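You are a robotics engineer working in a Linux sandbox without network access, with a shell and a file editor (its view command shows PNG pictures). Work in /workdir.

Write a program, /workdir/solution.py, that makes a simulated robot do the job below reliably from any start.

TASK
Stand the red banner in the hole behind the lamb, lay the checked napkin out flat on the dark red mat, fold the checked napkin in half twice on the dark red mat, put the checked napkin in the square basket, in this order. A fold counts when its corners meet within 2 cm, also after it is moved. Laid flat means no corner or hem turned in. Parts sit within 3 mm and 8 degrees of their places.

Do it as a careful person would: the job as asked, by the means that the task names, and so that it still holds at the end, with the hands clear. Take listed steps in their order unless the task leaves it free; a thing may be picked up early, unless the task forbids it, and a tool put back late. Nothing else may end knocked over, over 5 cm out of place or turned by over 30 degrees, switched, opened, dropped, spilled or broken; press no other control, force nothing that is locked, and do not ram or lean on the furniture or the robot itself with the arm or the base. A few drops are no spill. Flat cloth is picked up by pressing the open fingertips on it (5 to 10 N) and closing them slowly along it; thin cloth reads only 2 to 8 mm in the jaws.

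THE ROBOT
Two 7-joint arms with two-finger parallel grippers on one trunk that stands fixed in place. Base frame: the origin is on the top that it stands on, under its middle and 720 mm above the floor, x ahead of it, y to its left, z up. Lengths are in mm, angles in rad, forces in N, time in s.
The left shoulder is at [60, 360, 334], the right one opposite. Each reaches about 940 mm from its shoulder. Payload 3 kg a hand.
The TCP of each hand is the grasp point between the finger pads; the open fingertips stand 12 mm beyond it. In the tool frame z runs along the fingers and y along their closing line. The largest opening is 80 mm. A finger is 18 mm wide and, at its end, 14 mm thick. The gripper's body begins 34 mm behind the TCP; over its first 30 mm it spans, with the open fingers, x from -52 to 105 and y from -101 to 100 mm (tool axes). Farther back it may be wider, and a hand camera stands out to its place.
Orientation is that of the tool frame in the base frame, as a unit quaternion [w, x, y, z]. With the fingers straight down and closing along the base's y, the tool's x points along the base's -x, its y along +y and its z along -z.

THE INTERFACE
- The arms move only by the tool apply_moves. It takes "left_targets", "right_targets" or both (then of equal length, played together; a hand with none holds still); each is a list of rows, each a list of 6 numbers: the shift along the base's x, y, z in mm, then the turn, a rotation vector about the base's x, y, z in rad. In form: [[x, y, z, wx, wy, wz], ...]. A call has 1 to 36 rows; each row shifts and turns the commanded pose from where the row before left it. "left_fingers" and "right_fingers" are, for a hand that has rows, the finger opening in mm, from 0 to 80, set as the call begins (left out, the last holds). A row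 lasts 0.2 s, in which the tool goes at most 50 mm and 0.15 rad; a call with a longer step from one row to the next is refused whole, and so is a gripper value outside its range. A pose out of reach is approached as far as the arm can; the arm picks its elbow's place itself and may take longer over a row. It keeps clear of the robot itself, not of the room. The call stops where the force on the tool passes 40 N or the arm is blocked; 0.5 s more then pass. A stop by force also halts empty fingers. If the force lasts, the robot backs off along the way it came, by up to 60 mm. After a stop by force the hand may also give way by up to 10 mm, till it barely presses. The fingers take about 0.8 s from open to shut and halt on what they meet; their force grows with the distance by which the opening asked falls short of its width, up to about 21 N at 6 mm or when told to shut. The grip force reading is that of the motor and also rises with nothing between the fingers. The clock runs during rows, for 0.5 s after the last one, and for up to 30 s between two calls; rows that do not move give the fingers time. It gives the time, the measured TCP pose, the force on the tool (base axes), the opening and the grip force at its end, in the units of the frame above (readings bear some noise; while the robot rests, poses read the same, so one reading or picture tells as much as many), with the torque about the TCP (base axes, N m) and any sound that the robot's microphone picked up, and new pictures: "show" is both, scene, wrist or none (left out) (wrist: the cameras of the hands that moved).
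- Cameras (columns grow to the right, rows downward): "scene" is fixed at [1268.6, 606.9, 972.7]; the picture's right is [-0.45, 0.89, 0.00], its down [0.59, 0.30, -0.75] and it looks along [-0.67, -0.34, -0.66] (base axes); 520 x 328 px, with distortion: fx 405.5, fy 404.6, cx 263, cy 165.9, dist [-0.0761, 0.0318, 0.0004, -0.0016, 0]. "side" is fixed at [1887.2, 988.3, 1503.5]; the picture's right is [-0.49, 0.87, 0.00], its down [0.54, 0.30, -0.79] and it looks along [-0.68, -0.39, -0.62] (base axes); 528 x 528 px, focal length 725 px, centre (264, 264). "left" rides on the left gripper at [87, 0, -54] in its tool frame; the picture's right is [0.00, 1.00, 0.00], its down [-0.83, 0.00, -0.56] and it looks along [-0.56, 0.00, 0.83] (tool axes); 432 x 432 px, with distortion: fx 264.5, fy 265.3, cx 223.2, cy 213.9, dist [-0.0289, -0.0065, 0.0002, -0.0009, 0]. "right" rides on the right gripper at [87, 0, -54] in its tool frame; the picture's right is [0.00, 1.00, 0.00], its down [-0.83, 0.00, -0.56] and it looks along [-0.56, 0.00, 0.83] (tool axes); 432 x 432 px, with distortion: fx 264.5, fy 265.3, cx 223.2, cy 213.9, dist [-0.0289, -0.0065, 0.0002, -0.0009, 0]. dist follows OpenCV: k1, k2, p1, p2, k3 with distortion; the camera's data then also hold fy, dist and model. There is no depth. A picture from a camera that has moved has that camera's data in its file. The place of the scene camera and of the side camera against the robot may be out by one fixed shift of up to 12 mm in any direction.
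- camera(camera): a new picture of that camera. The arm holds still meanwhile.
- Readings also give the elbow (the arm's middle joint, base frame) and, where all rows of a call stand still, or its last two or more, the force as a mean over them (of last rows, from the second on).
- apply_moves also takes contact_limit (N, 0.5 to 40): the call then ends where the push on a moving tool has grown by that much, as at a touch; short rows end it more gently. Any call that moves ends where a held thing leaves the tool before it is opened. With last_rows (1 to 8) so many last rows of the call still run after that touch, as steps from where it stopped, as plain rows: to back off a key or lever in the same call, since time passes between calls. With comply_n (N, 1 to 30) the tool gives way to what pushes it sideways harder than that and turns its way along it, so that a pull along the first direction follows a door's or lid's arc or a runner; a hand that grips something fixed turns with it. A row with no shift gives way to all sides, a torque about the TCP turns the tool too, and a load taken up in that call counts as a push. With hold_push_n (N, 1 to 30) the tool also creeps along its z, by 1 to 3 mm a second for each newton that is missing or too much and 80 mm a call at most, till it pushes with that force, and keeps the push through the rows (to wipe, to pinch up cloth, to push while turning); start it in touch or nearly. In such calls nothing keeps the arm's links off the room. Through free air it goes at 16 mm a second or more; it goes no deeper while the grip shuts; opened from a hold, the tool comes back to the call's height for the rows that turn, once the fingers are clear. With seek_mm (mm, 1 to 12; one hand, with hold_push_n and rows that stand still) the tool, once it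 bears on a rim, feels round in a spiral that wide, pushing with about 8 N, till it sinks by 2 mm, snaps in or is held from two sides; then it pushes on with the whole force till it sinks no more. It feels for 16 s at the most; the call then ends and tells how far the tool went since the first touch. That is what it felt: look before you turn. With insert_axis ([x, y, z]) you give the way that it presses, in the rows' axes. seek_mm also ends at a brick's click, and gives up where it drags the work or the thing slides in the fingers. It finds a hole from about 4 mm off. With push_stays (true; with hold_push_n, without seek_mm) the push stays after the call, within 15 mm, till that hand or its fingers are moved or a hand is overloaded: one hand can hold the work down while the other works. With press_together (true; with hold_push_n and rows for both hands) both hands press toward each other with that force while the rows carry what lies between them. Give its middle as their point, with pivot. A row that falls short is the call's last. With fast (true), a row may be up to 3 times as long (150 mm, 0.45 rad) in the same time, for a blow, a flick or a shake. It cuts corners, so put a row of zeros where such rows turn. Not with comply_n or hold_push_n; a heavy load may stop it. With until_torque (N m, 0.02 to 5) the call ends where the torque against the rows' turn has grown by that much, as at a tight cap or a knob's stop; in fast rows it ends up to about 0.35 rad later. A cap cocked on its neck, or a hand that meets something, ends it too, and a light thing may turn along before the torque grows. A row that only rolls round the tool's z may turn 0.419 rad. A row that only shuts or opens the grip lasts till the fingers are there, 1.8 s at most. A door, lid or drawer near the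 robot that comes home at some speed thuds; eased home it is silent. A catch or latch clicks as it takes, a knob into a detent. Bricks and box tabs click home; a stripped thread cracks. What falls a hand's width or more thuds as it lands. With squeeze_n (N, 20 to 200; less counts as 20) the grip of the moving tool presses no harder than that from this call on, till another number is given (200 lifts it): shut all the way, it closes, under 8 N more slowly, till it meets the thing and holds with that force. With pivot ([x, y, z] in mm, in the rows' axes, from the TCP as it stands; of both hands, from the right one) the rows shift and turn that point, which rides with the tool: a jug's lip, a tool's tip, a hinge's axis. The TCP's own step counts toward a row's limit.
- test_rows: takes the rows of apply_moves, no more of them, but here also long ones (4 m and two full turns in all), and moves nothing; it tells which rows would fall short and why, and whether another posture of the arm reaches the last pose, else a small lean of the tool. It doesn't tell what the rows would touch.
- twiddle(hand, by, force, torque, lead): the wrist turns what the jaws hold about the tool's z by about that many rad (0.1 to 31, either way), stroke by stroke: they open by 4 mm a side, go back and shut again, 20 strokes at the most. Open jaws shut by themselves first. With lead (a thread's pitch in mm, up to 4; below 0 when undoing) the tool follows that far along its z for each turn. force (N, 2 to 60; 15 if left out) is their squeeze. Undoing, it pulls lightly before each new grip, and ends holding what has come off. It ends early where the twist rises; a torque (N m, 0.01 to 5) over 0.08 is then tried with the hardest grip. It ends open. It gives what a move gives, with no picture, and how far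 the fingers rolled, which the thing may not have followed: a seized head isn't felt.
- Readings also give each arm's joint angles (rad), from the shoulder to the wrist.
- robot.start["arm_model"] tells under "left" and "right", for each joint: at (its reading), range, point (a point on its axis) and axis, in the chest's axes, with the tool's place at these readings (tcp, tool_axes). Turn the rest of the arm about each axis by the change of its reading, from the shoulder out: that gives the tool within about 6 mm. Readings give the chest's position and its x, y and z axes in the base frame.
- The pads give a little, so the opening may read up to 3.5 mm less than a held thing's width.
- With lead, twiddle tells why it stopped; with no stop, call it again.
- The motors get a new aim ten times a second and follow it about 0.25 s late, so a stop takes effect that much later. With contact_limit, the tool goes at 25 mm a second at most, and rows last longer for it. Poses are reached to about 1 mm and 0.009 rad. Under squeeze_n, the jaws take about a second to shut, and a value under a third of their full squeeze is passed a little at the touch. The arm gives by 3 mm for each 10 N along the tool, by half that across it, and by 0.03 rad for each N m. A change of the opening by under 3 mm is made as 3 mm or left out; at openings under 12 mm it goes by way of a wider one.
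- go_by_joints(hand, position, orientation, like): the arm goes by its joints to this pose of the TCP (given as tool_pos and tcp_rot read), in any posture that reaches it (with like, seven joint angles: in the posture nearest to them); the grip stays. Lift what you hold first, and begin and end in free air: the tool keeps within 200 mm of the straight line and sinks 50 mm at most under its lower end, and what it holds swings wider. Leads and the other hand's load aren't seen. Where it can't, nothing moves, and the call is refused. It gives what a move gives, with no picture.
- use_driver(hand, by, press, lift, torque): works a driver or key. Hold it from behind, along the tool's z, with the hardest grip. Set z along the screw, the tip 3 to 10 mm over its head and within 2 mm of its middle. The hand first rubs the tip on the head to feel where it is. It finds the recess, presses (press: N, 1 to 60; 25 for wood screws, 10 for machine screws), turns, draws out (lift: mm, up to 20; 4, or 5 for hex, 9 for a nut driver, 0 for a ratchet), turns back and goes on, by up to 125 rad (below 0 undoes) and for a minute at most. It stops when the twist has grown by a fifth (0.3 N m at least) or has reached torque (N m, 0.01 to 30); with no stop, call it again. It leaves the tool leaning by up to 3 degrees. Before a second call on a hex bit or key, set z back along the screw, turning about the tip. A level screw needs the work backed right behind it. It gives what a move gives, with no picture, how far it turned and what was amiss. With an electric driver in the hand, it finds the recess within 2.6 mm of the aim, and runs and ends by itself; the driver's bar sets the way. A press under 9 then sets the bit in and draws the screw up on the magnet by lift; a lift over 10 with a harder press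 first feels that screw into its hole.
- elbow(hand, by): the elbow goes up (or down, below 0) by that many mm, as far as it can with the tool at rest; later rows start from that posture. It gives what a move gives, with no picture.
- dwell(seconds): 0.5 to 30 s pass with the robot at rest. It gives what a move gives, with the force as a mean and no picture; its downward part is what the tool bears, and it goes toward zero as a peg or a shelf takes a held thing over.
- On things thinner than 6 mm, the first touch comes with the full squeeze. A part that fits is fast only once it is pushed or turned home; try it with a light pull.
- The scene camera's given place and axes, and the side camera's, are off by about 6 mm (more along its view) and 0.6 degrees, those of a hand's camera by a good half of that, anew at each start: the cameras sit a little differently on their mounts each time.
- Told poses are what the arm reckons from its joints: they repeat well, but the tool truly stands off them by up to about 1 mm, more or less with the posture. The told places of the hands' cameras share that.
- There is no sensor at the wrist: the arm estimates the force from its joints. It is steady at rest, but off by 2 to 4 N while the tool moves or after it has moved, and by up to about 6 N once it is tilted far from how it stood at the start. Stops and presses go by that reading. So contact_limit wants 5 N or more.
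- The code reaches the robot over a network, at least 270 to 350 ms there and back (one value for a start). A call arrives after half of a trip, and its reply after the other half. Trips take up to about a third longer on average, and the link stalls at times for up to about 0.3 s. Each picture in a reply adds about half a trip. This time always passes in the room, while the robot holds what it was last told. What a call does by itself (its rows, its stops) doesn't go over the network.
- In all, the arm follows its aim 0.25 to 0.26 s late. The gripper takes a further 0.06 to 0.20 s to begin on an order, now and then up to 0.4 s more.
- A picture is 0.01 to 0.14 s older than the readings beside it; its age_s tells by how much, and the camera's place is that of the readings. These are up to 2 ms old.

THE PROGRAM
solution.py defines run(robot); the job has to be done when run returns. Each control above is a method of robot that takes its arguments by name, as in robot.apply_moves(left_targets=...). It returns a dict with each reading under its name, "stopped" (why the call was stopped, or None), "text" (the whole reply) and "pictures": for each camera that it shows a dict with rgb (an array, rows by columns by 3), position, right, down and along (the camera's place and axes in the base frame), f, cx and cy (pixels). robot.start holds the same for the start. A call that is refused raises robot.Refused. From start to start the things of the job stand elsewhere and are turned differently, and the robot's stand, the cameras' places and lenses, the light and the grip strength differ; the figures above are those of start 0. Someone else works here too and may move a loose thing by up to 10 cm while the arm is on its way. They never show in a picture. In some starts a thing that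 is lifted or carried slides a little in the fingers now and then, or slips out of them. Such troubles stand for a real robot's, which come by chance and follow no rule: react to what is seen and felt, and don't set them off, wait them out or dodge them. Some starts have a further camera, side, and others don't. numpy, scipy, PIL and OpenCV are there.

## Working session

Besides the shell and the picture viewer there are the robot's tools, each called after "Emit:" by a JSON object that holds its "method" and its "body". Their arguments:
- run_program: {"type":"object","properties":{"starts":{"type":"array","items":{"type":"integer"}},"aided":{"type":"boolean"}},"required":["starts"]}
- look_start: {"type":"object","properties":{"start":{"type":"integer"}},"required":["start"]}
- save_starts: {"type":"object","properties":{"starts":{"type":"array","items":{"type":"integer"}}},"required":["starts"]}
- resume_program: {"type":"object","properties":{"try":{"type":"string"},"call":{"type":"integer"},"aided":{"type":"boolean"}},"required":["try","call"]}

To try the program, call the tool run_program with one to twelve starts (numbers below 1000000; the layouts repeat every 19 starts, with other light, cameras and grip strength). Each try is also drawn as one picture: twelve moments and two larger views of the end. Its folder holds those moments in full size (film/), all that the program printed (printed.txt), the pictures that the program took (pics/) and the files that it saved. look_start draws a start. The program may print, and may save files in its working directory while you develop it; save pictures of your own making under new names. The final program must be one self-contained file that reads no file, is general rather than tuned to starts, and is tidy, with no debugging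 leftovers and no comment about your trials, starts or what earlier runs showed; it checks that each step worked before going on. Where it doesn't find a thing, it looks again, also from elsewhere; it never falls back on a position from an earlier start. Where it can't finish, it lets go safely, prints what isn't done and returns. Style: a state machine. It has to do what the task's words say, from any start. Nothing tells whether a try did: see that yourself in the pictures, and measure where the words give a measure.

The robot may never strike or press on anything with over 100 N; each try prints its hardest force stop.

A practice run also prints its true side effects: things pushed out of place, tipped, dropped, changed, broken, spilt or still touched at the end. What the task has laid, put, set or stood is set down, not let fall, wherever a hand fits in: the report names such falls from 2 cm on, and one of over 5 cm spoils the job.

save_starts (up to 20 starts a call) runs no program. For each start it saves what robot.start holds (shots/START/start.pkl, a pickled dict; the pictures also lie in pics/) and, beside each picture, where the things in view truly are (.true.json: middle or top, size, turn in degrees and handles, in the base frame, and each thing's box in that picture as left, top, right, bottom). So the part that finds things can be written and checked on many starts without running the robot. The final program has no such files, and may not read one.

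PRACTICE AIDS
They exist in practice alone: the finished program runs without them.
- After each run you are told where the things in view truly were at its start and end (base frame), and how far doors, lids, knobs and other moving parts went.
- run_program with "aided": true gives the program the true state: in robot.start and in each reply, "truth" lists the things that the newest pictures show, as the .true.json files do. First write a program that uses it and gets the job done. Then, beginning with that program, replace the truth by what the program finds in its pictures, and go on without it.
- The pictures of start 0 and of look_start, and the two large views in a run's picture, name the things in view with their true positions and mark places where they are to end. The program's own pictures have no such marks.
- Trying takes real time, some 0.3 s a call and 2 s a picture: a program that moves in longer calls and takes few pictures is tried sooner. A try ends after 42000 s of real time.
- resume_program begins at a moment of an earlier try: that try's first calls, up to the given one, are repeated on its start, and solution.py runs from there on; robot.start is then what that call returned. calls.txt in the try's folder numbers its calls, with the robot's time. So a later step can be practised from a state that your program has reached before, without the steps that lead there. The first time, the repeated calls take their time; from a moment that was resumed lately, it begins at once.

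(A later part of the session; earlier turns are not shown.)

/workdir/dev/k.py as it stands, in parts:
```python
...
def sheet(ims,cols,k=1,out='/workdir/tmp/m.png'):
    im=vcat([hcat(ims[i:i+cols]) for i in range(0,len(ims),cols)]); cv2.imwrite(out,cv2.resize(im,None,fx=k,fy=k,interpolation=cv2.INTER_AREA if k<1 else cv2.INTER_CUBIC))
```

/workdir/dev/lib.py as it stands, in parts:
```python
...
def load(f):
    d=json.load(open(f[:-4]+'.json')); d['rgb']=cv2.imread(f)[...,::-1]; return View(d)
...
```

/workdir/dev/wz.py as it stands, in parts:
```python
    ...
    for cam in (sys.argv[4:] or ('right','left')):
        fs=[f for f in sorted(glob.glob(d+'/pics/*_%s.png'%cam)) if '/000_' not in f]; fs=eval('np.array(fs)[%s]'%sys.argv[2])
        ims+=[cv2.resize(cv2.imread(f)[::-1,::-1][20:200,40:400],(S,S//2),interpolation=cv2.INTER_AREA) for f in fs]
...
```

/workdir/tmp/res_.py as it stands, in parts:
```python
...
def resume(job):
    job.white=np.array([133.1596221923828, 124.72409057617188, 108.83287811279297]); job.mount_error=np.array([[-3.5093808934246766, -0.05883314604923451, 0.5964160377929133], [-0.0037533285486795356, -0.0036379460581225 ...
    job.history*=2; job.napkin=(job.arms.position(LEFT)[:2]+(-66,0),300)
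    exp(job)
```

```bash
cd /workdir; grep -vE "basket|mat|block|lamb|banner" runs/175_start306/log.txt | cut -c1-130; cat > dev/t14.py <<'E'
from k import *
import json
d='/workdir/runs/%s/pics/'%sys.argv[1]
F=sorted(glob.glob(d+'*_%s.png'%sys.argv[2])); F=eval('F[%s]'%sys.argv[3]); ims=[]
for f in F:
    im=cv2.imread(f)
    if sys.argv[2]=='scene':
        J=json.load(open(f[:-3]+'json')); P=np.array([480,-60,90.])-J['position']; z=P@J['along']; c=(J['cx']+J['f']*(P@J['right'])/z,J['cy']+J['f']*(P@J['down'])/z)
        im=cv2.resize(cv2.getRectSubPix(im,(130,130),c),(360,360),interpolation=cv2.INTER_CUBIC)
    else: im=cv2.resize(im,(360,360))
    cv2.putText(im,f.split('/')[-1][:3],(3,14),0,0.5,(0,255,255),1); ims.append(im)
sheet(ims,4)
E
cd dev; python3 t14.py 175_start306 left "3:-1"
```

```text
  #1 t319 l [537.7, 77.1, 426.8] F[2, 0, 0] w79.9 j-0.2 
      nap Q15 c1=357,-128,20 top24 rel3,2,1 (-3,1,2)(-1,-11,10)(0,-1,9)
  #2 t322 l [657.8, -30.2, 211.5] F[2, 0, 0] w79.9 j-0.2 
  #3 t324 l [552.8, -136.4, 211.7] F[1, 1, 0] w79.9 j-0.1 
  #4 t326 l [469.0, -129.8, 241.0] F[1, 1, 1] w79.9 j-0.1 
== take_open_edge after call 4
  #5 t328 l [415.1, -125.9, 69.6] F[0, 0, 1] w79.9 j-0.1 
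  #6 t331 l [360.4, -130.9, 49.2] F[1, 1, 1] w46.1 j-0.1 
  #7 t334 l [362.4, -131.1, 16.9] F[2, 2, 2] w46.1 j-0.1 
  #8 t337 l [362.3, -131.4, 17.1] F[1, 0, 0] w1.9 j-0.1 
      nap Q26 c1=368,-131,30 top34 rel3,2,1 (0,-1,-6)(6,-17,15)(7,-7,17)
  #9 t338 l [362.6, -131.4, 20.9] F[1, 0, -1] w1.9 j-0.1 
      nap Q26 c1=368,-131,34 top37 rel3,2,1 (0,-1,-6)(5,-18,14)(7,-7,17)
  #10 t340 l [361.8, -131.0, 23.8] F[0, 0, 0] w1.9 j-0.4 
      nap Q26 c1=362,-131,38 top48 rel3,2,1 (0,-3,-5)(-8,-8,19)(0,-1,20)
  #11 t345 r [487.3, -251.4, 89.4] F[1, 0, 2] w27.8 j0.1 
      nap Q26 c1=362,-131,37 top48 rel3,2,1 (1,-4,-5)(-8,-8,19)(0,-1,19)
  #12 t347 r [458.1, -223.6, 49.1] F[0, -1, 1] w55.7 j0.2 
  #13 t350 r [459.3, -223.8, 18.0] F[1, 0, 2] w55.7 j0.3 
  #14 t353 r [459.2, -223.7, 18.0] F[1, 0, 2] w1.9 j0.3 
      nap Q28 c1=362,-131,37 top45 rel3,2,1 (1,-4,-5)(-16,-18,13)(0,-1,19)
  #15 t354 r [459.1, -223.5, 22.3] F[1, 0, 1] w1.9 j0.2 
      nap Q29 c1=362,-131,37 top46 rel3,2,1 (1,-4,-5)(-16,-19,14)(0,-1,19)
  #16 t356 l [363.1, -132.3, 25.4] F[2, 0, -1] w1.9 j-0.4 | r [458.5, -223.2, 25.6] F[2, 0, 0] w1.9 j0.4 
      nap Q29 c1=363,-132,39 top49 rel3,2,1 (0,-3,-5)(-14,-18,15)(0,-1,19)
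  #17 t358 l [363.5, -131.8, 33.4] F[0, 2, -2] w1.9 j-0.5 | r [458.5, -223.0, 33.5] F[1, 1, -1] w1.9 j0.3 
      nap Q31 c1=364,-132,48 top57 rel3,2,1 (1,-3,-5)(-13,-18,18)(1,-2,20)
  #18 t360 l [377.0, -117.3, 89.5] F[2, 1, 0] w1.9 j-0.5 | r [472.6, -208.4, 89.7] F[1, 1, 1] w1.9 j0.3 
      nap Q36 c1=377,-117,103 top114 rel3,2,1 (1,-2,-5)(-11,-19,25)(1,-1,19)
  #19 t363 l [418.5, -74.4, 160.1] F[1, 0, -1] w1.9 j-0.7 | r [513.6, -165.2, 160.8] F[0, 1, 2] w1.9 j0.3 
      nap Q36 c1=419,-74,174 top185 rel3,2,1 (1,-3,-5)(-10,-18,26)(1,-1,20)
  #20 t366 l [460.1, -30.1, 205.0] F[1, 0, -2] w1.9 j-0.7 | r [555.2, -121.9, 204.9] F[0, 0, 2] w1.9 j0.3 
      nap Q36 c1=461,-30,219 top229 rel3,2,1 (0,-3,-5)(-11,-19,26)(1,-2,20)
  #21 t371 l [610.4, 127.0, 204.7] F[-1, 0, -1] w1.9 j-0.6 | r [705.9, 36.1, 205.0] F[0, 0, 0] w1.9 j0.3 
      nap Q37 c1=611,127,219 top229 rel3,2,1 (1,-4,-5)(-11,-20,26)(1,-2,20)
  #22 t372 l [613.6, 131.1, 174.3] F[0, 0, 1] w1.9 j-0.5 | r [709.4, 39.3, 175.5] F[1, -1, 2] w1.9 j0.3 
      nap Q36 c1=614,131,188 top199 rel3,2,1 (1,-3,-5)(-11,-20,25)(1,-2,19)
  #23 t374 l [613.9, 130.8, 174.4] F[0, 0, 0] w1.9 j-0.5 | r [709.1, 39.3, 175.1] F[0, -1, 1] w1.9 j0.3 
      nap Q36 c1=614,131,188 top199 rel3,2,1 (0,-3,-5)(-12,-19,25)(0,-1,19)
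  #24 t376 l [606.7, 123.7, 154.4] F[1, 1, 0] w1.9 j-0.4 | r [702.4, 32.1, 155.1] F[1, 0, 1] w1.9 j0.3 
      nap Q36 c1=607,124,168 top179 rel3,2,1 (1,-3,-5)(-11,-19,25)(1,-1,19)
  #25 t379 l [572.2, 87.4, 123.4] F[2, 1, -1] w1.9 j-0.4 | r [667.9, -4.0, 124.3] F[1, 0, 1] w1.9 j0.3 
      nap Q36 c1=572,87,138 top148 rel3,2,1 (1,-2,-5)(-11,-19,25)(0,-1,20)
  #26 t382 l [536.9, 49.0, 84.6] F[2, 1, -1] w1.9 j-0.3 | r [631.4, -41.8, 84.7] F[1, -1, 1] w1.9 j0.3 
      nap Q37 c1=537,49,99 top109 rel3,2,1 (1,-2,-5)(-12,-22,24)(0,-1,20)
  #27 t384 l [519.0, 31.5, 44.5] F[1, 2, 0] w1.9 j-0.2 | r [614.6, -59.4, 45.1] F[1, 1, 2] w1.9 j0.3 
      nap Q32 c1=519,32,58 top67 rel3,2,1 (1,-2,-5)(-13,-22,17)(1,-1,19)
  #28 t387 l [515.9, 28.2, 25.5] F[1, 1, 1] w1.9 j-0.2 | r [611.2, -62.8, 26.5] F[0, -1, 1] w1.9 j0.3 
      nap Q28 c1=516,28,40 top48 rel3,2,1 (1,-2,-5)(-14,-20,11)(0,-1,20)
  #29 t388 r [611.3, -62.8, 26.7] F[0, -1, 0] w24.0 j0.3 
      nap Q28 c1=516,28,40 top48 rel3,2,1 (1,-2,-5)(-14,-20,12)(0,-1,20)
  #30 t390 r [610.2, -63.1, 99.1] F[0, 0, 0] w24.0 j0.3 
  #31 t392 r [668.7, -119.3, 149.2] F[0, -1, 1] w24.0 j0.3 
  #32 t394 l [515.2, 28.5, 24.1] F[1, 0, 0] w1.9 j-0.4 
      nap Q27 c1=522,29,37 top45 rel3,2,1 (-1,-1,-6)(-6,-23,10)(7,-7,17)
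  #33 t396 l [515.2, 28.4, 24.1] F[1, 0, 0] w27.8 j-0.4 
      nap Q36 c1=512,26,31 top45 rel3,2,1 (-1,-5,-4)(-8,-31,17)(-1,-4,16)
  #34 t397 l [515.6, 28.5, 54.4] F[-1, 0, -2] w27.8 j-0.5 
      nap Q28 c1=511,26,31 top45 rel3,2,1 (-1,-5,-5)(-12,-25,9)(-2,-4,16)
  #35 t402 r [522.4, -481.7, 298.6] F[-1, -1, 1] w24.0 j0.0 
  #36 t406 l [672.0, 26.9, 210.7] F[0, 2, 2] w79.7 j-0.5 
```

View /workdir/tmp/m.png

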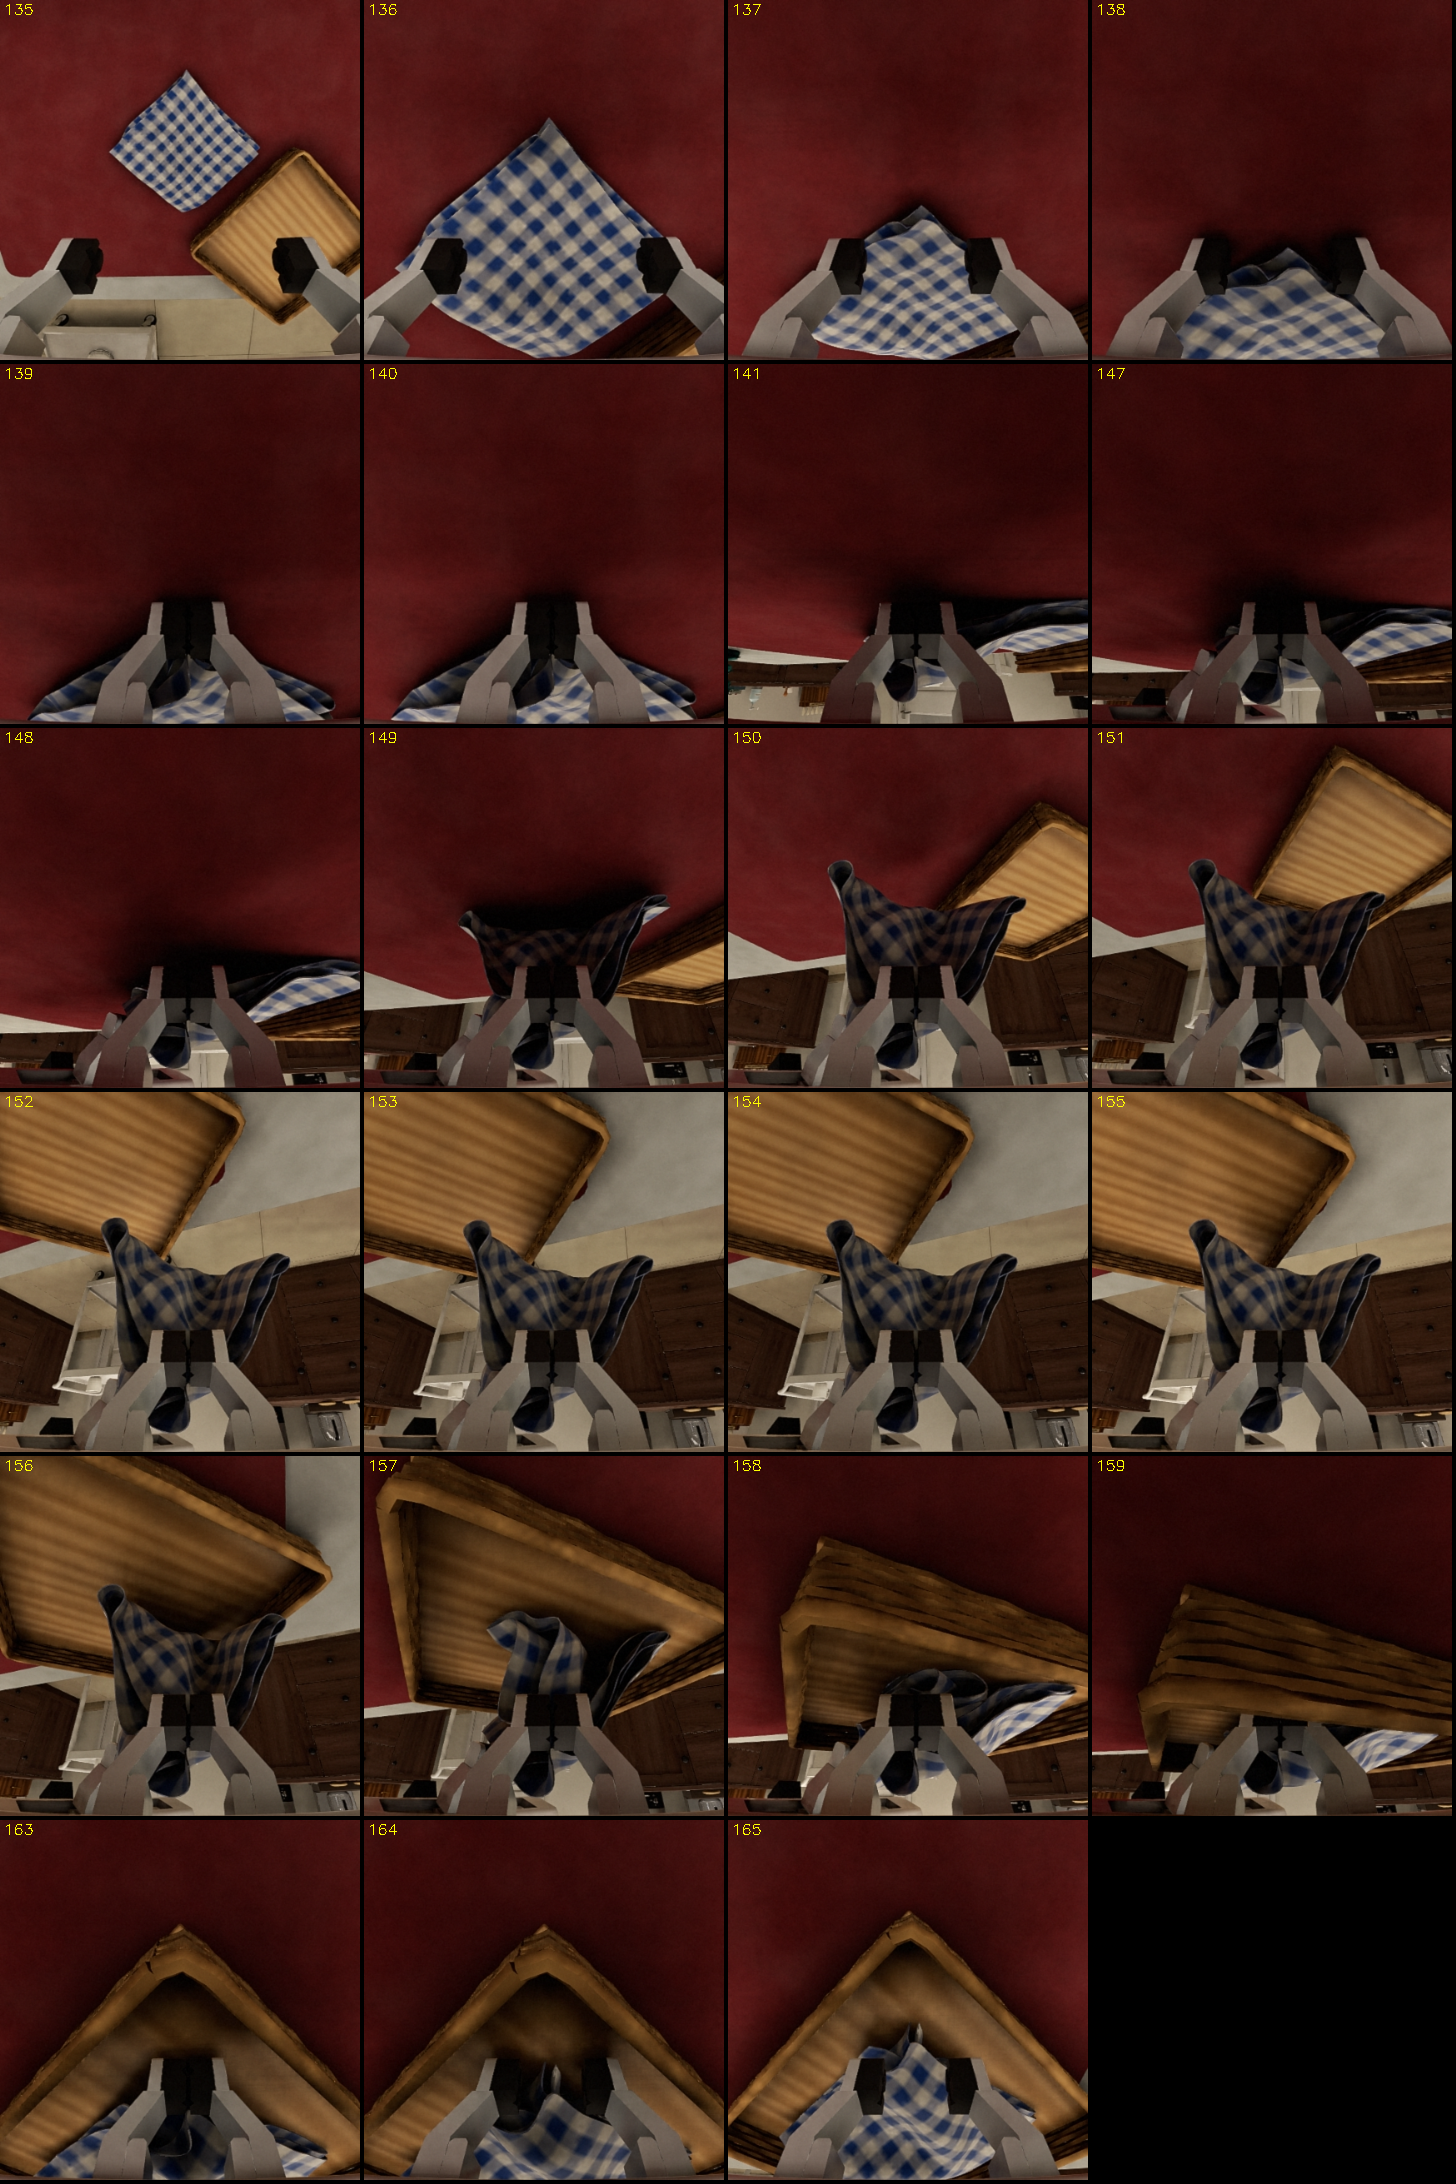

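```bash
cd /workdir; wc -l src/*.py; cat src/d_job.py | sed -n 1,720p
```

```text
  270 src/a_core.py
  352 src/b_vision.py
  175 src/c_cloth.py
  640 src/d_job.py
 1437 total


# ---------------------------------------------------------------- the job

class Job:
    """The state machine. Each state is a method that returns the next state, or None at the end."""

    STEPS = ('stand the banner in the hole behind the lamb', 'lay the napkin out flat on the mat',
             'fold the napkin in half', 'fold the napkin in half again', 'put the napkin in the basket')
    CHECKPOINTS = ('survey', 'seek_hole', 'check_banner', 'inspect_napkin', 'check_corners', 'check_basket')
    VISITS = {'survey': 3, 'inspect_napkin': 16, 'check_corners': 16, 'nip_corners': 8, 'inspect_basket': 12,
              'check_basket': 10}

    def __init__(self, robot):
        self.arms = Arms(robot)
        self.white = np.ones(3)               # the table's colour in this light
        self.mount_error = np.zeros((2, 3))   # the camera's shift and tilt on the hand
        self.mat = self.basket = self.home = self.napkin = None
        self.hole = self.block = self.ball = self.flag = self.over_block = None
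        self.trailing = 0.0                   # the bearing of the napkin's side that was last dragged open
        self.gap = 0.0                        # between the folded napkin's corners
        self.steps_done = 0
        self.given_up = False
        self.history = ['start']

    def run(self):
        self.given_up = not self.work_from(self.survey)
        if self.given_up and self.home:
            self.history.clear()
            self.work_from(self.check_basket)
        with suppress(Setback):
            self.arms.travel(LEFT, REST[LEFT], tool())
        undone = list(self.STEPS[self.steps_done:])
        undone += ["make the napkin's corners meet"] * (self.gap > CORNERS_MEET)
        undone += ['put the basket back in its place'] * self.basket_is_away()
        print('\n'.join(f'Not done: {step}.' for step in undone) or 'The job is done.')

    def work_from(self, state):
        """Run the states to their end, or return False. After a setback, go back to the latest checkpoint."""
        checkpoint, setbacks = state, 0
        while state:
            name = state.__name__
            self.history.append(name)
            if self.history.count(name) > self.VISITS.get(name, 6) or setbacks > 3:
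                print(f'Giving up: {name} does not succeed.')
                self.let_go()
                return False
            if name in self.CHECKPOINTS:
                checkpoint = state
            try:
                state, setbacks = state(), 0
            except Setback as setback:
                print(f'{name}: {setback}')
                self.let_go()
                state, setbacks = checkpoint, setbacks + 1
        return True

    def let_go(self):
        """Set down what the hands hold, the banner in its block, and take them clear."""
        arms = self.arms
        holding = list(filter(arms.holds, BOTH))
        if holding and self.over_block:
            with suppress(Setback):
                arms.travel(LEFT, *self.over_block)
        height = min((arms.position(hand)[2] for hand in holding), default=0)
        if height > 30:
            arms.lower_until_touch(holding, height - 24)
        for opening, height in ((30, 90), (80, TRAVEL_Z)):
            with suppress(Setback):
                arms.set_fingers(BOTH, opening)
            with suppress(Setback):
                arms.rise(BOTH, height)
        for hand in BOTH:
            arms.untwist(hand)

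    # ---- looking

    def view(self):
        return View(self.arms.reply, self.white, self.mount_error)

    def look_from(self, camera, yaw, pitch):
        rotation, fingers = tool(yaw, pitch), None if self.arms.holds(LEFT) else 80
        self.arms.travel(LEFT, camera - rotation @ CAMERA_IN_TOOL, rotation, fingers=fingers, picture=True)
        return self.view()

    def look_down(self, place, height, yaw=0.0, pitch=CAMERA_TILT):
        return self.look_from(at(place, height), yaw, pitch)

    def search(self, what, find, first=None):
        """Look over the table from one place after another until find succeeds."""
        middle = -150.0 if self.mat is None else self.mat.centre[1]
        places = [(x, middle + y) for x, y in ((440, 480), (540, 380), (420, 250), (420, 60), (400, 600))]
        for place in ([] if first is None else [within_reach(LEFT, first, 0, 520)]) + places:
            found = find(self.look_down(place, 520))
            if found is not None:
                return found
        raise Setback(f'{what} is not to be seen')

    def rest_right_arm(self):
        if norm(self.arms.aim[RIGHT][0] - REST[RIGHT]) > 20:
            self.arms.travel(RIGHT, REST[RIGHT], tool())
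        for hand in BOTH:
            self.arms.untwist(hand)

    def survey(self):
        """Learn the light, the mat's place and how the camera sits on the hand."""
        self.rest_right_arm()
        self.white = np.ones(3)
        self.white = self.search('the table', table_colour)
        mat = find_mat(self.view()) or self.search('the mat', find_mat)
        place = np.array([mat.centre[0], mat.corners()[:, 1].max() - MAT_SIZE[1] / 2])
        for aside in (80, 20, -40):
            error = find_mount_error(self.look_down(place + (-20, aside), 220))
            if error is not None:
                self.mount_error[0] += error
                break
        else:
            raise Setback('the finger pads do not show against the mat')
        for height in (520, 570):
            self.mat = find_mat(self.look_down(place + (0, 40), height))
            if self.mat and np.abs(self.mat.size - MAT_SIZE).max() < 40:
                return self.seek_hole
            place = self.mat.centre if self.mat else place
        raise Setback('the mat does not show whole')

    # ---- the banner

    def outward(self, place):
        return bearing(place[:2] - SHOULDER[LEFT])

    def locate_upright_banner(self, place):
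        """The ball and the flag's bearing of a banner that stands at about this place, or None."""
        views = []
        for turn in (20, -50, -90, 55):
            yaw = self.outward(place) + turn + 8 * self.history[:-1].count(self.history[-1])
            views.append(self.look_from(at(place[:2] - 90 * heading(yaw), CROSS_HEIGHT + 180), yaw, 15))
            ball = find_ball(views, place)
            flag = None if ball is None else find_flag(views, ball)
            if flag is not None:
                return ball, flag
        return None

    def notice_block(self):
        block = find_block(self.view())
        if block is not None:
            self.block = block

    def seek_hole(self):
        """Find the lamb from above, then the hole behind it from nearer by."""
        lamb = self.search('the lamb', find_lamb)
        self.notice_block()
        yaw = self.outward(lamb)
        for turn, out in ((0, 50), (-40, 90), (30, 20)):
            self.hole = find_hole(self.look_down(lamb + out * heading(yaw), 295, yaw + turn))
            if self.hole is not None:
                return self.plant_banner if self.arms.holds(LEFT) else self.seek_banner
        raise Setback('the hole behind the lamb is not to be seen')

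    def seek_banner(self):
        """Find the banner in its block, and which way its flag points."""
        if self.block is None:
            self.block = self.search("the banner's block", find_block)
        found = self.locate_upright_banner(self.block)
        if found is None:
            raise Setback('the banner does not stand in its block')
        self.ball, self.flag = found
        return self.take_banner

    def take_banner(self):
        """Grip the pole just under its ball, the flag between the fingers, and draw it out."""
        arms = self.arms
        yaw = nearest_turn(self.flag, self.outward(self.ball) - 45, 180)
        axis = unit(at(np.tan(np.radians(BLOCK_LEAN)) * heading(self.flag), 1))
        rotation = turn_onto(UP, axis) @ tool(yaw, POLE_PITCH)
        arms.travel(LEFT, self.ball + 40 * axis, rotation, fingers=44, picture=True)
        view = self.view()
        spots = yellow_spots(view, self.ball, self.ball[2], 6)
        if not spots:
            raise Setback('the banner is no longer where it was')
        ball = view.on_level(spots[0], self.ball[2])
        arms.follow({LEFT: [(ball - GRIP_BELOW_BALL * axis, None), (None, None)]}, step=15, picture=True)
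        view = self.view()
        seen = find_held_ball(view)
        if seen is None or norm(seen - view.pixel(ball)) > 25:
            raise Setback('the banner is not between the fingers')
        arms.set_fingers([LEFT], 0)
        if not 5 < arms.opening(LEFT) < 12:
            raise Setback('the fingers did not close on the pole')
        self.over_block = arms.aim[LEFT][0] + 60 * UP, rotation
        arms.shift({LEFT: 60 * axis}, step=10)
        return self.plant_banner

    def plant_banner(self):
        """Bring the pole's foot over the hole by sight and lower it until it bears."""
        arms = self.arms
        rotation = tool(self.outward(self.hole) - 8 * self.history[:-1].count('plant_banner'), POLE_PITCH)
        hover = at(self.hole, HOLE_TOP + POLE_LENGTH - GRIP_BELOW_BALL + 42)
        arms.follow({LEFT: [(hover + 6 * UP, rotation), (hover, None), (None, None)]}, step=30, picture=True)
        for _ in range(6):
            view = self.view()
            pole, hole = find_held_pole(view), find_hole(view)
            if pole is None or hole is None:
                return self.seek_hole
            self.hole = hole
            foot, axis = pole
            if angle_between(axis, UP) > 3 or norm((hole - foot)[:2]) > 8:
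                turn = turn_onto(axis, UP)
                arms.follow({LEFT: [(hole + 42 * UP + turn @ (view.tool_position - foot), turn @ view.tool_rotation),
                                    (None, None)]}, step=15, picture=True)
                continue
            arms.shift({LEFT: hole + 5 * UP - foot}, step=10)
            sunk = arms.lower_until_touch([LEFT], HOLE_DEPTH + 9) - 5
            if sunk > HOLE_DEPTH - 6:
                arms.shift({LEFT: 2 * UP})
                arms.set_fingers([LEFT], 44)
                self.over_block = None
                arms.shift({LEFT: 60 * UP}, step=15)
                return self.check_banner
            arms.follow({LEFT: [(view.tool_position, None), (None, None)]}, step=10, picture=True)
        raise Setback('the pole does not go into the hole')

    def check_banner(self):
        """See that the banner's ball stands straight over the hole."""
        found = self.locate_upright_banner(self.hole)
        if found is None or angle_between(found[0] - self.hole + HOLE_DEPTH * UP, UP) > 8:
            raise Setback('the banner does not stand in the hole')
        self.steps_done = 1
        return self.inspect_napkin

    # ---- the napkin

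    def locate_napkin(self):
        def from_afar(view):
            return find_napkin(view, [self.mat], MAT_TOP, 440, 2)

        napkin = self.napkin
        for attempt in range(4):
            if napkin is None:
                napkin = self.search('the napkin', from_afar)
            place, size = (napkin.box.centre, norm(napkin.box.size)) if isinstance(napkin, Napkin) else napkin
            height = np.clip(0.9 * size + 60 * attempt, 290, 480)
            view = self.look_down(within_reach(LEFT, place - (25 * attempt, 0), 0, 660), height, 0, 18)
            napkin = find_napkin(view, [self.mat, self.basket], MAT_TOP + CLOTH)
            if napkin and napkin.whole and norm(napkin.box.centre - place) < 90:
                self.napkin = napkin
                return napkin
        raise Setback('the napkin does not show whole')

    def level_camera(self):
        """Look at the napkin again with the hand turned half round; it truly lies midway between the two sights."""
        first = self.napkin
        second = find_napkin(self.look_from(first.view.origin, -180, 18), [self.mat], MAT_TOP + CLOTH)
        if second and second.whole and norm(second.box.centre - first.box.centre) < 20:
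            seen, reverse = (at(centroid(napkin.outline), MAT_TOP) for napkin in (first, second))
            self.mount_error[1] = find_mount_tilt(first.view, seen, (seen + reverse) / 2)

    def work_place(self):
        """Where on the mat both arms reach well."""
        x, y = self.mat.centre
        return np.array([np.clip(465, x - 62, x + 62), np.clip(-30, y - 110, y + 110)])

    def inspect_napkin(self):
        """Tell from the napkin's outline what it needs next."""
        self.rest_right_arm()
        napkin = self.locate_napkin()
        if self.mat.holds(napkin.outline) and not self.mount_error[1].any():
            self.level_camera()
            napkin = self.locate_napkin()
        self.steps_done, reached = 1, self.steps_done
        if not self.mat.holds(napkin.outline, 60):
            fetch = self.history.count('fetch_napkin') < 2 and not self.basket
            return self.fetch_napkin if fetch else self.shake_out_napkin
        last, hem = self.history[-2], napkin.side(self.trailing + 180)
        if last in ('spread_napkin', 'smooth_napkin') and napkin.share > 0.78:
            loose = hem.bend > 13 or max(napkin.slack(hem.facing)) > 12
            if last == 'spread_napkin' and loose and hem.in_reach():
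                return self.smooth_napkin
            if napkin.share > 0.92 and 7 < napkin.bluntest_corner().blunt < 28:
                return self.stroke_corner
        if self.mat.holds(napkin.outline):
            if napkin.is_flat():
                self.steps_done = 2
                return self.fold_once
            if reached >= 2 and napkin.is_folded(1):
                self.steps_done = 3
                return self.fold_again
            if reached >= 3 and napkin.is_folded(2):
                self.steps_done = 4
                return self.nip_corners
        if napkin.best_hem(self.trailing) and self.history[-6:].count('spread_napkin') < 3:
            return self.spread_napkin
        if napkin.diagonal() and self.history[-2:].count('open_napkin') == 0:
            return self.open_napkin
        return self.shake_out_napkin

    def press(self, poses, opening, level=MAT_TOP + CLOTH, depth=2.0):
        """Set the open fingertips on cloth whose top lies at that level; the arm gives by depth."""
        arms, paths, touch = self.arms, {}, {}
        for hand, (place, rotation) in poses.items():
            if norm(arms.aim[hand][0] - at(place, 50)) > 120:
                arms.travel(hand, at(place, TRAVEL_Z), rotation, fingers=opening)
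        hover = {hand: [(at(place, level + 45), rotation)] * 3 for hand, (place, rotation) in poses.items()}
        arms.follow(hover, fingers=opening)
        arms.forget_aims(poses)
        for hand, (place, rotation) in poses.items():
            lowest = min(rotation[2] @ (side * FINGER_WIDTH / 2, 0, FINGERTIP) for side in (-1, 1))
< truncated lines 313-365 >
...int + 38 * corner.ahead + 20 * corner.behind
        level = self.ground(place) + CLOTH
        self.pinch({LEFT: (place, tool(nearest_turn(bearing(corner.ahead) - 90, -30, 180)))}, 50, level)
        arms.rise([LEFT], 50, step=10)
        self.check_holding([LEFT])
        y = self.mat.centre[1]
        arms.follow({LEFT: [((670, y + 260, 100), None), ((520, y + 20, 75), tool(-30)),
                            ((370, y - 90, 45), tool(-50)), ((380, y - 83, 22), None)]}, step=25)
        arms.set_fingers([LEFT], 30)
        self.napkin, self.trailing = (np.array([480, y + 50]), 450), 0
        return self.inspect_napkin

    def fingers_fit(self, corner):
        """Whether the open left hand can stand over a corner, clear of the basket's rim and the banner."""
        place = corner.point + 30 * corner.inward
        tips = [place + a * corner.inward + b * left_of(corner.inward) for a in (-12, 12) for b in (-54, 0, 54)]
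        on_rim = self.basket and any(self.basket.holds(t, 6) for t in tips) and not self.basket.holds(tips, -10)
        return not on_rim and MIN_REACH + 20 < reach(LEFT, place) < MAX_REACH and norm(place - self.hole[:2]) > 150

    def shake_out_napkin(self):
        """Let the napkin hang from one corner and lay it out lengthwise, which shows the opposite corner."""
        arms, napkin = self.arms, self.napkin
        corners = list(filter(self.fingers_fit, napkin.corners()))
        corners = corners or list(filter(self.fingers_fit, map(napkin.corner_toward, heading(np.arange(8) * 45).T)))
        if not corners:
            raise Setback('no corner of the napkin can be reached')
        corner = min(corners, key=lambda c: c.inward @ heading(self.trailing) - 2 * can_press(LEFT, c.point))
        self.trailing += 100
        place = corner.point + 34 * corner.inward
        yaw = nearest_turn(bearing(corner.inward), easy_yaw(LEFT, place), 180)
        if can_press(LEFT, place):
            self.pinch({LEFT: (place, tool(yaw))}, 40, self.ground(place) + CLOTH)
        else:
            self.gather(LEFT, corner.point + 26 * corner.inward, tool(yaw), 80)
        arms.rise([LEFT], 50, step=10)
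        self.check_holding([LEFT])
        y = max(-230, self.mat.centre[1] - 170)
        arms.follow({LEFT: [(at(place, 430), None), ((620, max(place[1], y + 280), 430), tool(-60)),
                            ((660, y + 580, 430), None), (None, None)]}, step=25)
        self.check_holding([LEFT])
        path = (660, 540, 380), (620, 300, 110), (570, 150, 45), (520, 0, 45), (523, 8, 24)
        arms.follow({LEFT: [((x, y + ahead, z), None) for x, ahead, z in path]}, step=25)
        arms.set_fingers([LEFT], 50)
        self.napkin, self.trailing = (np.array([560, y + 170]), 450), 80
        return self.inspect_napkin

    def open_napkin(self):
        """Hang the napkin from two opposite corners and lay it down as a triangle, which shows two hems."""
        ridge = self.pinch_ridge(self.napkin.diagonal(), 44)
        place = self.work_place()
        ridge.turn = -90
        self.lay_doubled(ridge, place - (70, 20), 0, 212)
        self.napkin, self.trailing = (place + (50, -20), 470), 180
        return self.inspect_napkin

    def spread_napkin(self):
        """Hang the napkin from the two corners of one hem and draw it out over the mat."""
        arms, hem = self.arms, self.napkin.best_hem(self.trailing)
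        ridge = self.pinch_ridge(hem.corner_grips(), 47)
        ridge.turn, facing = (-90, 0) if nearest_turn(hem.facing - ridge.turn, 0) > 0 else (0, -90)
        place = self.work_place()
        ridge.lead(place, facing, [(-30, 200), (-170, 310), (-170, 310)], step=25)
        self.check_holding(BOTH)
        descent = (-170, 270), (-125, 225), (45, 75), (108, 36), (98, 25), (100, 20), (100, 16), (112, 16)
        ridge.lead(place, facing, descent, step=[20, 20, 20, 20, 4, 2, 0.8, 4])
        arms.move_jaws({h: at(38 * heading(facing), 0) for h in BOTH}, 66)
        arms.rise(BOTH, TRAVEL_Z, step=25)
        self.napkin, self.trailing = (place, 425), facing + 180
        return self.inspect_napkin

    def smooth_napkin(self):
        """Set a fingertip on each corner of the hem that was laid last, and draw the cloth taut."""
        facing = self.trailing + 180
        hem, slack = self.napkin.side(facing), self.napkin.slack(facing)
        outward = heading(self.napkin.box.facing(facing))
        strokes = [self.mat.nearest(corner.point + (length + 10) * outward + apart * hem.along, -10) - corner.point
                   for corner, length, apart in zip((hem.first, hem.second), slack, (-6, 6))]
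        grips = deal([(*grip, stroke) for grip, stroke in zip(hem.corner_grips(-12), strokes)])
        across = bearing(grips[RIGHT][0] - grips[LEFT][0])
        self.press({hand: (grips[hand][0], tool(across + turn)) for hand, turn in zip(BOTH, (0, 180))}, 30)
        self.arms.shift({hand: at(grips[hand][2], 0) for hand in BOTH}, step=2)
        self.arms.rise(BOTH, TRAVEL_Z, step=25)
        return self.inspect_napkin

    def stroke_corner(self):
        """Brush a corner that stands up or is turned in outward with the shut fingers."""
        corner = self.napkin.bluntest_corner()
        path = (60, 50), (60, 26), (55, 20), (12, 20), (12, 18.5), (12, 18.5), (12, 60)
        stroke = [at(corner.ideal + inset * corner.inward, z) for inset, z in path]
        self.arms.travel(RIGHT, stroke[0], tool(90), fingers=0)
        self.arms.follow({RIGHT: [(point, None) for point in stroke]}, step=4)
        return self.inspect_napkin

    def lay_doubled(self, ridge, start, facing, drop=150.0):
        """Lift a ridge till both halves hang free, and lay them down together from start on."""
        self.arms.rise(BOTH, drop + 20, step=18)
        ridge.swing(start, drop + 20, nearest_turn(facing + 90, -45, 180), step=20)
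        self.check_holding(BOTH)
        descent = drop * np.array([(0.07, 1.03), (0.47, 0.88), (0.8, 0.67), (1.1, 0.39)])
        ridge.lead(start, facing, [*descent, (drop + 45, 30), (drop + 65, 24), (drop + 75, 22)], step=[14] * 6 + [4])
        self.arms.move_jaws({h: at(10 * heading(facing), 0) for h in BOTH}, 28)
        self.arms.rise(BOTH, TRAVEL_Z, step=25)

    def fold_once(self):
        """Lift the napkin by the middles of two opposite hems and lay it down doubled."""
        ridge = self.pinch_ridge(self.napkin.halving_grips(), 44)
        place = self.work_place()
        self.lay_doubled(ridge, place + (0, 145), -90)
        self.napkin, self.trailing = (place, 410), 90
        return self.inspect_napkin

    def fold_again(self):
        """Lift the strip by the middles of its long sides and lay it down doubled."""
        hems = self.napkin.side(90)
        grip, _ = hems.middle_grip(4, 1)
        opposite = grip + 124 * left_of(hems.along) + 3 * hems.along
        ridge = self.pinch_ridge([(grip, hems.along), (opposite, hems.along)], 46)
        start = self.mat.nearest(RUNWAY_START, -45)
        self.lay_doubled(ridge, start, RUNWAY)
        self.napkin, self.trailing = (start + 160 * heading(RUNWAY), 220), RUNWAY + 135
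        return self.inspect_napkin

    def look_at_corners(self):
        """The outline of the four stacked corners from close by, and the bearing along which they point."""
        course = self.napkin.box.facing(RUNWAY) + 135
        place = self.napkin.corner_toward(heading(course)).point
        view = self.look_from(at(place, 150), course + 180, 20)
        close = find_napkin(view, [self.mat, self.basket], self.ground(place) + 2 * CLOTH, 120, 0.5)
        if close is None or norm(close.nose(course, 10)[0] - place) > 35:
            raise Setback("the napkin's corners are not where they were")
        return close, course

    def gather_corners(self, inset):
        """Shut the left hand on the four corners, that far in from their tips, and lift them just off the ground."""
        close, course = self.look_at_corners()
        middle, width = close.nose(course, inset + FINGER_WIDTH / 2)
        half = np.clip(width + 12, 46, 78) / 2
        pads = [middle + FINGER_WIDTH / 2 * heading(course) + half * heading(course + turn) for turn in (90, -90)]
        if self.basket and self.basket.holds(middle):
            pads = [self.basket.nearest(pad, -26) for pad in pads]
        place, across = np.mean(pads, 0), pads[0] - pads[1]
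        self.gather(LEFT, place, tool(bearing(across) + 90, 5), norm(across))
        self.arms.shift({LEFT: 4 * UP}, step=2)
        return place

    def release_corners(self):
        self.arms.set_fingers([LEFT], 28)
        self.arms.rise([LEFT], 55, step=15)

    def nip_corners(self):
        """Push the tips of the four corners onto one another."""
        self.gather_corners(9)
        self.release_corners()
        return self.check_corners

    def check_corners(self):
        """See whether the four corners meet, on the mat or in the basket."""
        self.rest_right_arm()
        if self.locate_napkin().is_packet():
            close, course = self.look_at_corners()
            self.gap = float(close.corner_gap(course))
            if self.gap > CORNERS_MEET - 3.5 and self.history[-6:].count('nip_corners') < 3:
                return self.nip_corners
        return self.inspect_basket

    # ---- the basket

    def locate_basket(self):
        self.rest_right_arm()
        self.basket = self.search('the basket', find_basket, self.basket and self.basket.centre - (40, 0))
        self.home = self.home or self.basket
        self.notice_block()
        return self.basket

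    def basket_is_away(self):
        return self.home is not None and norm(self.basket.centre - self.home.centre) > 25

    def berth(self):
        """The place for the basket just beyond the napkin's crease, and the bearing that leads into it."""
        facing = self.napkin.box.facing(RUNWAY)
        return self.napkin.box.centre + (NAPKIN_SIDE / 4 + 32 + BASKET_SIDE / 2) * heading(facing), facing

    def inspect_basket(self):
        """See how the basket stands to the folded napkin."""
        basket, napkin = self.locate_basket(), self.locate_napkin()
        if basket.holds(napkin.outline) or not napkin.is_packet():
            return self.check_basket
        goal, facing = self.berth()
        ready = norm(basket.centre - goal) < 25 and abs(basket.facing(facing) - facing) < 12
        return self.lay_in_basket if ready or basket.holds(napkin.box.centre, 70) else self.bring_basket

    def carry_basket(self, goal, facing):
        """Carry the basket by its far wall, just over the table and round the banner's block; facing is that wall's."""
        arms, start, home = self.arms, self.basket.centre, self.home

        def pose(centre, facing, level):
            grip = centre + (BASKET_SIDE - BASKET_WALL) / 2 * heading(facing)
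            return at(grip, level + BASKET_RIM - 9), tool(facing - 90)

        stages = [(start, self.basket.facing(-22))]
        lane = max(self.block[0] + 170, 600)
        ends = np.clip([start[1], goal[1]], self.block[1] - 120, self.block[1] + 160)
        if np.ptp(ends) > 30:
            stages += [(np.array([lane, y]), home.yaw) for y in ends]
        stages += [(goal + 20 * (goal[1] < ends[1] < ends[0] - 30), facing), (goal, facing)]
        levels = [MAT_TOP * self.mat.holds(centre, 20) for centre in (start, goal)]
        arms.travel(LEFT, *pose(*stages[0], levels[0] + 45), fingers=24)
        arms.go(LEFT, *pose(*stages[0], levels[0]), step=6)
        arms.set_fingers([LEFT], 0)
        if not 3 < arms.opening(LEFT) < 12:
            raise Setback("the fingers did not close on the basket's wall")
        try:
            arms.follow({LEFT: [pose(*stage, 36) for stage in stages]}, step=[4] + [18] * (len(stages) - 1))
            arms.lower_until_touch([LEFT], 35.5 - levels[1], force=14)
        finally:
            facing = bearing(arms.rotation(LEFT)[:, 1])
            centre = arms.position(LEFT)[:2] - BASKET_SIDE / 2 * heading(facing)
            self.basket = Box(centre + BASKET_SIDE / np.sqrt(2) * heading(facing + np.arange(45, 360, 90)).T)
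        arms.set_fingers([LEFT], 20)
        arms.rise([LEFT], 80, step=15)

    def bring_basket(self):
        """Both hands cannot reach the basket where it stands, so bring it to the napkin."""
        goal, facing = self.berth()
        self.carry_basket(goal, facing - 90)
        return self.inspect_basket

    def take_open_edge(self):
        """Gather both ends of the edge opposite the crease and lift the napkin by it."""
        arms, facing = self.arms, self.napkin.box.facing(RUNWAY)
        right = self.napkin.corner_toward(heading(facing - 135)).point + 14 * heading(facing + 45)
        left = self.gather_corners(7)
        arms.go(LEFT, at(left, self.ground(left) + 20), tool(facing - 75, -23))
        self.check_holding([LEFT])
        rotation = tool(facing + 45, -12)
        arms.travel(RIGHT, at(right + 40 * heading(facing - 90), 90), rotation)
        self.gather(RIGHT, right, rotation, 56)
        arms.shift({RIGHT: 4 * UP})
        ridge = Ridge(arms, norm(right - left) - 5, bearing(right - left), -20, splay=25)
        ridge.lead((left + right) / 2, facing, [(0, 26), (0, 34)], step=5)
        self.check_holding(BOTH)
        ridge.lead((left + right) / 2, facing, [(20, 90), (80, 160), (140, 205)], step=12)
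        self.check_holding(BOTH)
        return ridge

    def lay_in_basket(self):
        """Hanging from its open edge the napkin keeps its corners together; lay it in that way, crease first."""
        arms, basket = self.arms, self.basket
        ridge = self.take_open_edge()
        facing = basket.facing(ridge.turn + 90)
        ridge.turn = facing - 90
        floor = self.ground(basket.centre)
        descent = (75, 205), (80, 175), (80, 175), (70, 155), (20, 125), (-32, 85), (-57, 45), (-62, floor + 18)
        ridge.lead(basket.centre, facing, descent, step=[12, 12, 12, 8, 8, 8, 8, 3])
        arms.set_fingers([RIGHT], 24)
        arms.rise([RIGHT], 100)
        arms.shift({RIGHT: at(80 * heading(ridge.turn), 50)})
        arms.go(LEFT, at(arms.aim[LEFT][0], floor + 16), tool(facing - 45, 5))
        self.release_corners()
        self.napkin = (basket.centre, BASKET_SIDE)
        return self.check_corners

    def return_basket(self):
        """Put the basket back where it stood."""
        self.carry_basket(self.home.centre, self.home.yaw)
        return self.check_basket

    def check_basket(self):
        """See that the basket is back in its place with the folded napkin in it."""
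        basket = self.locate_basket()
        if self.basket_is_away():
            return self.return_basket
        self.napkin = (basket.centre, BASKET_SIDE)
        napkin = self.locate_napkin()
        if napkin.is_packet() and basket.holds(napkin.outline, 10):
            self.steps_done = 5
            return None
        return None if self.given_up else self.inspect_napkin


def run(robot):
    Job(robot).run()
```

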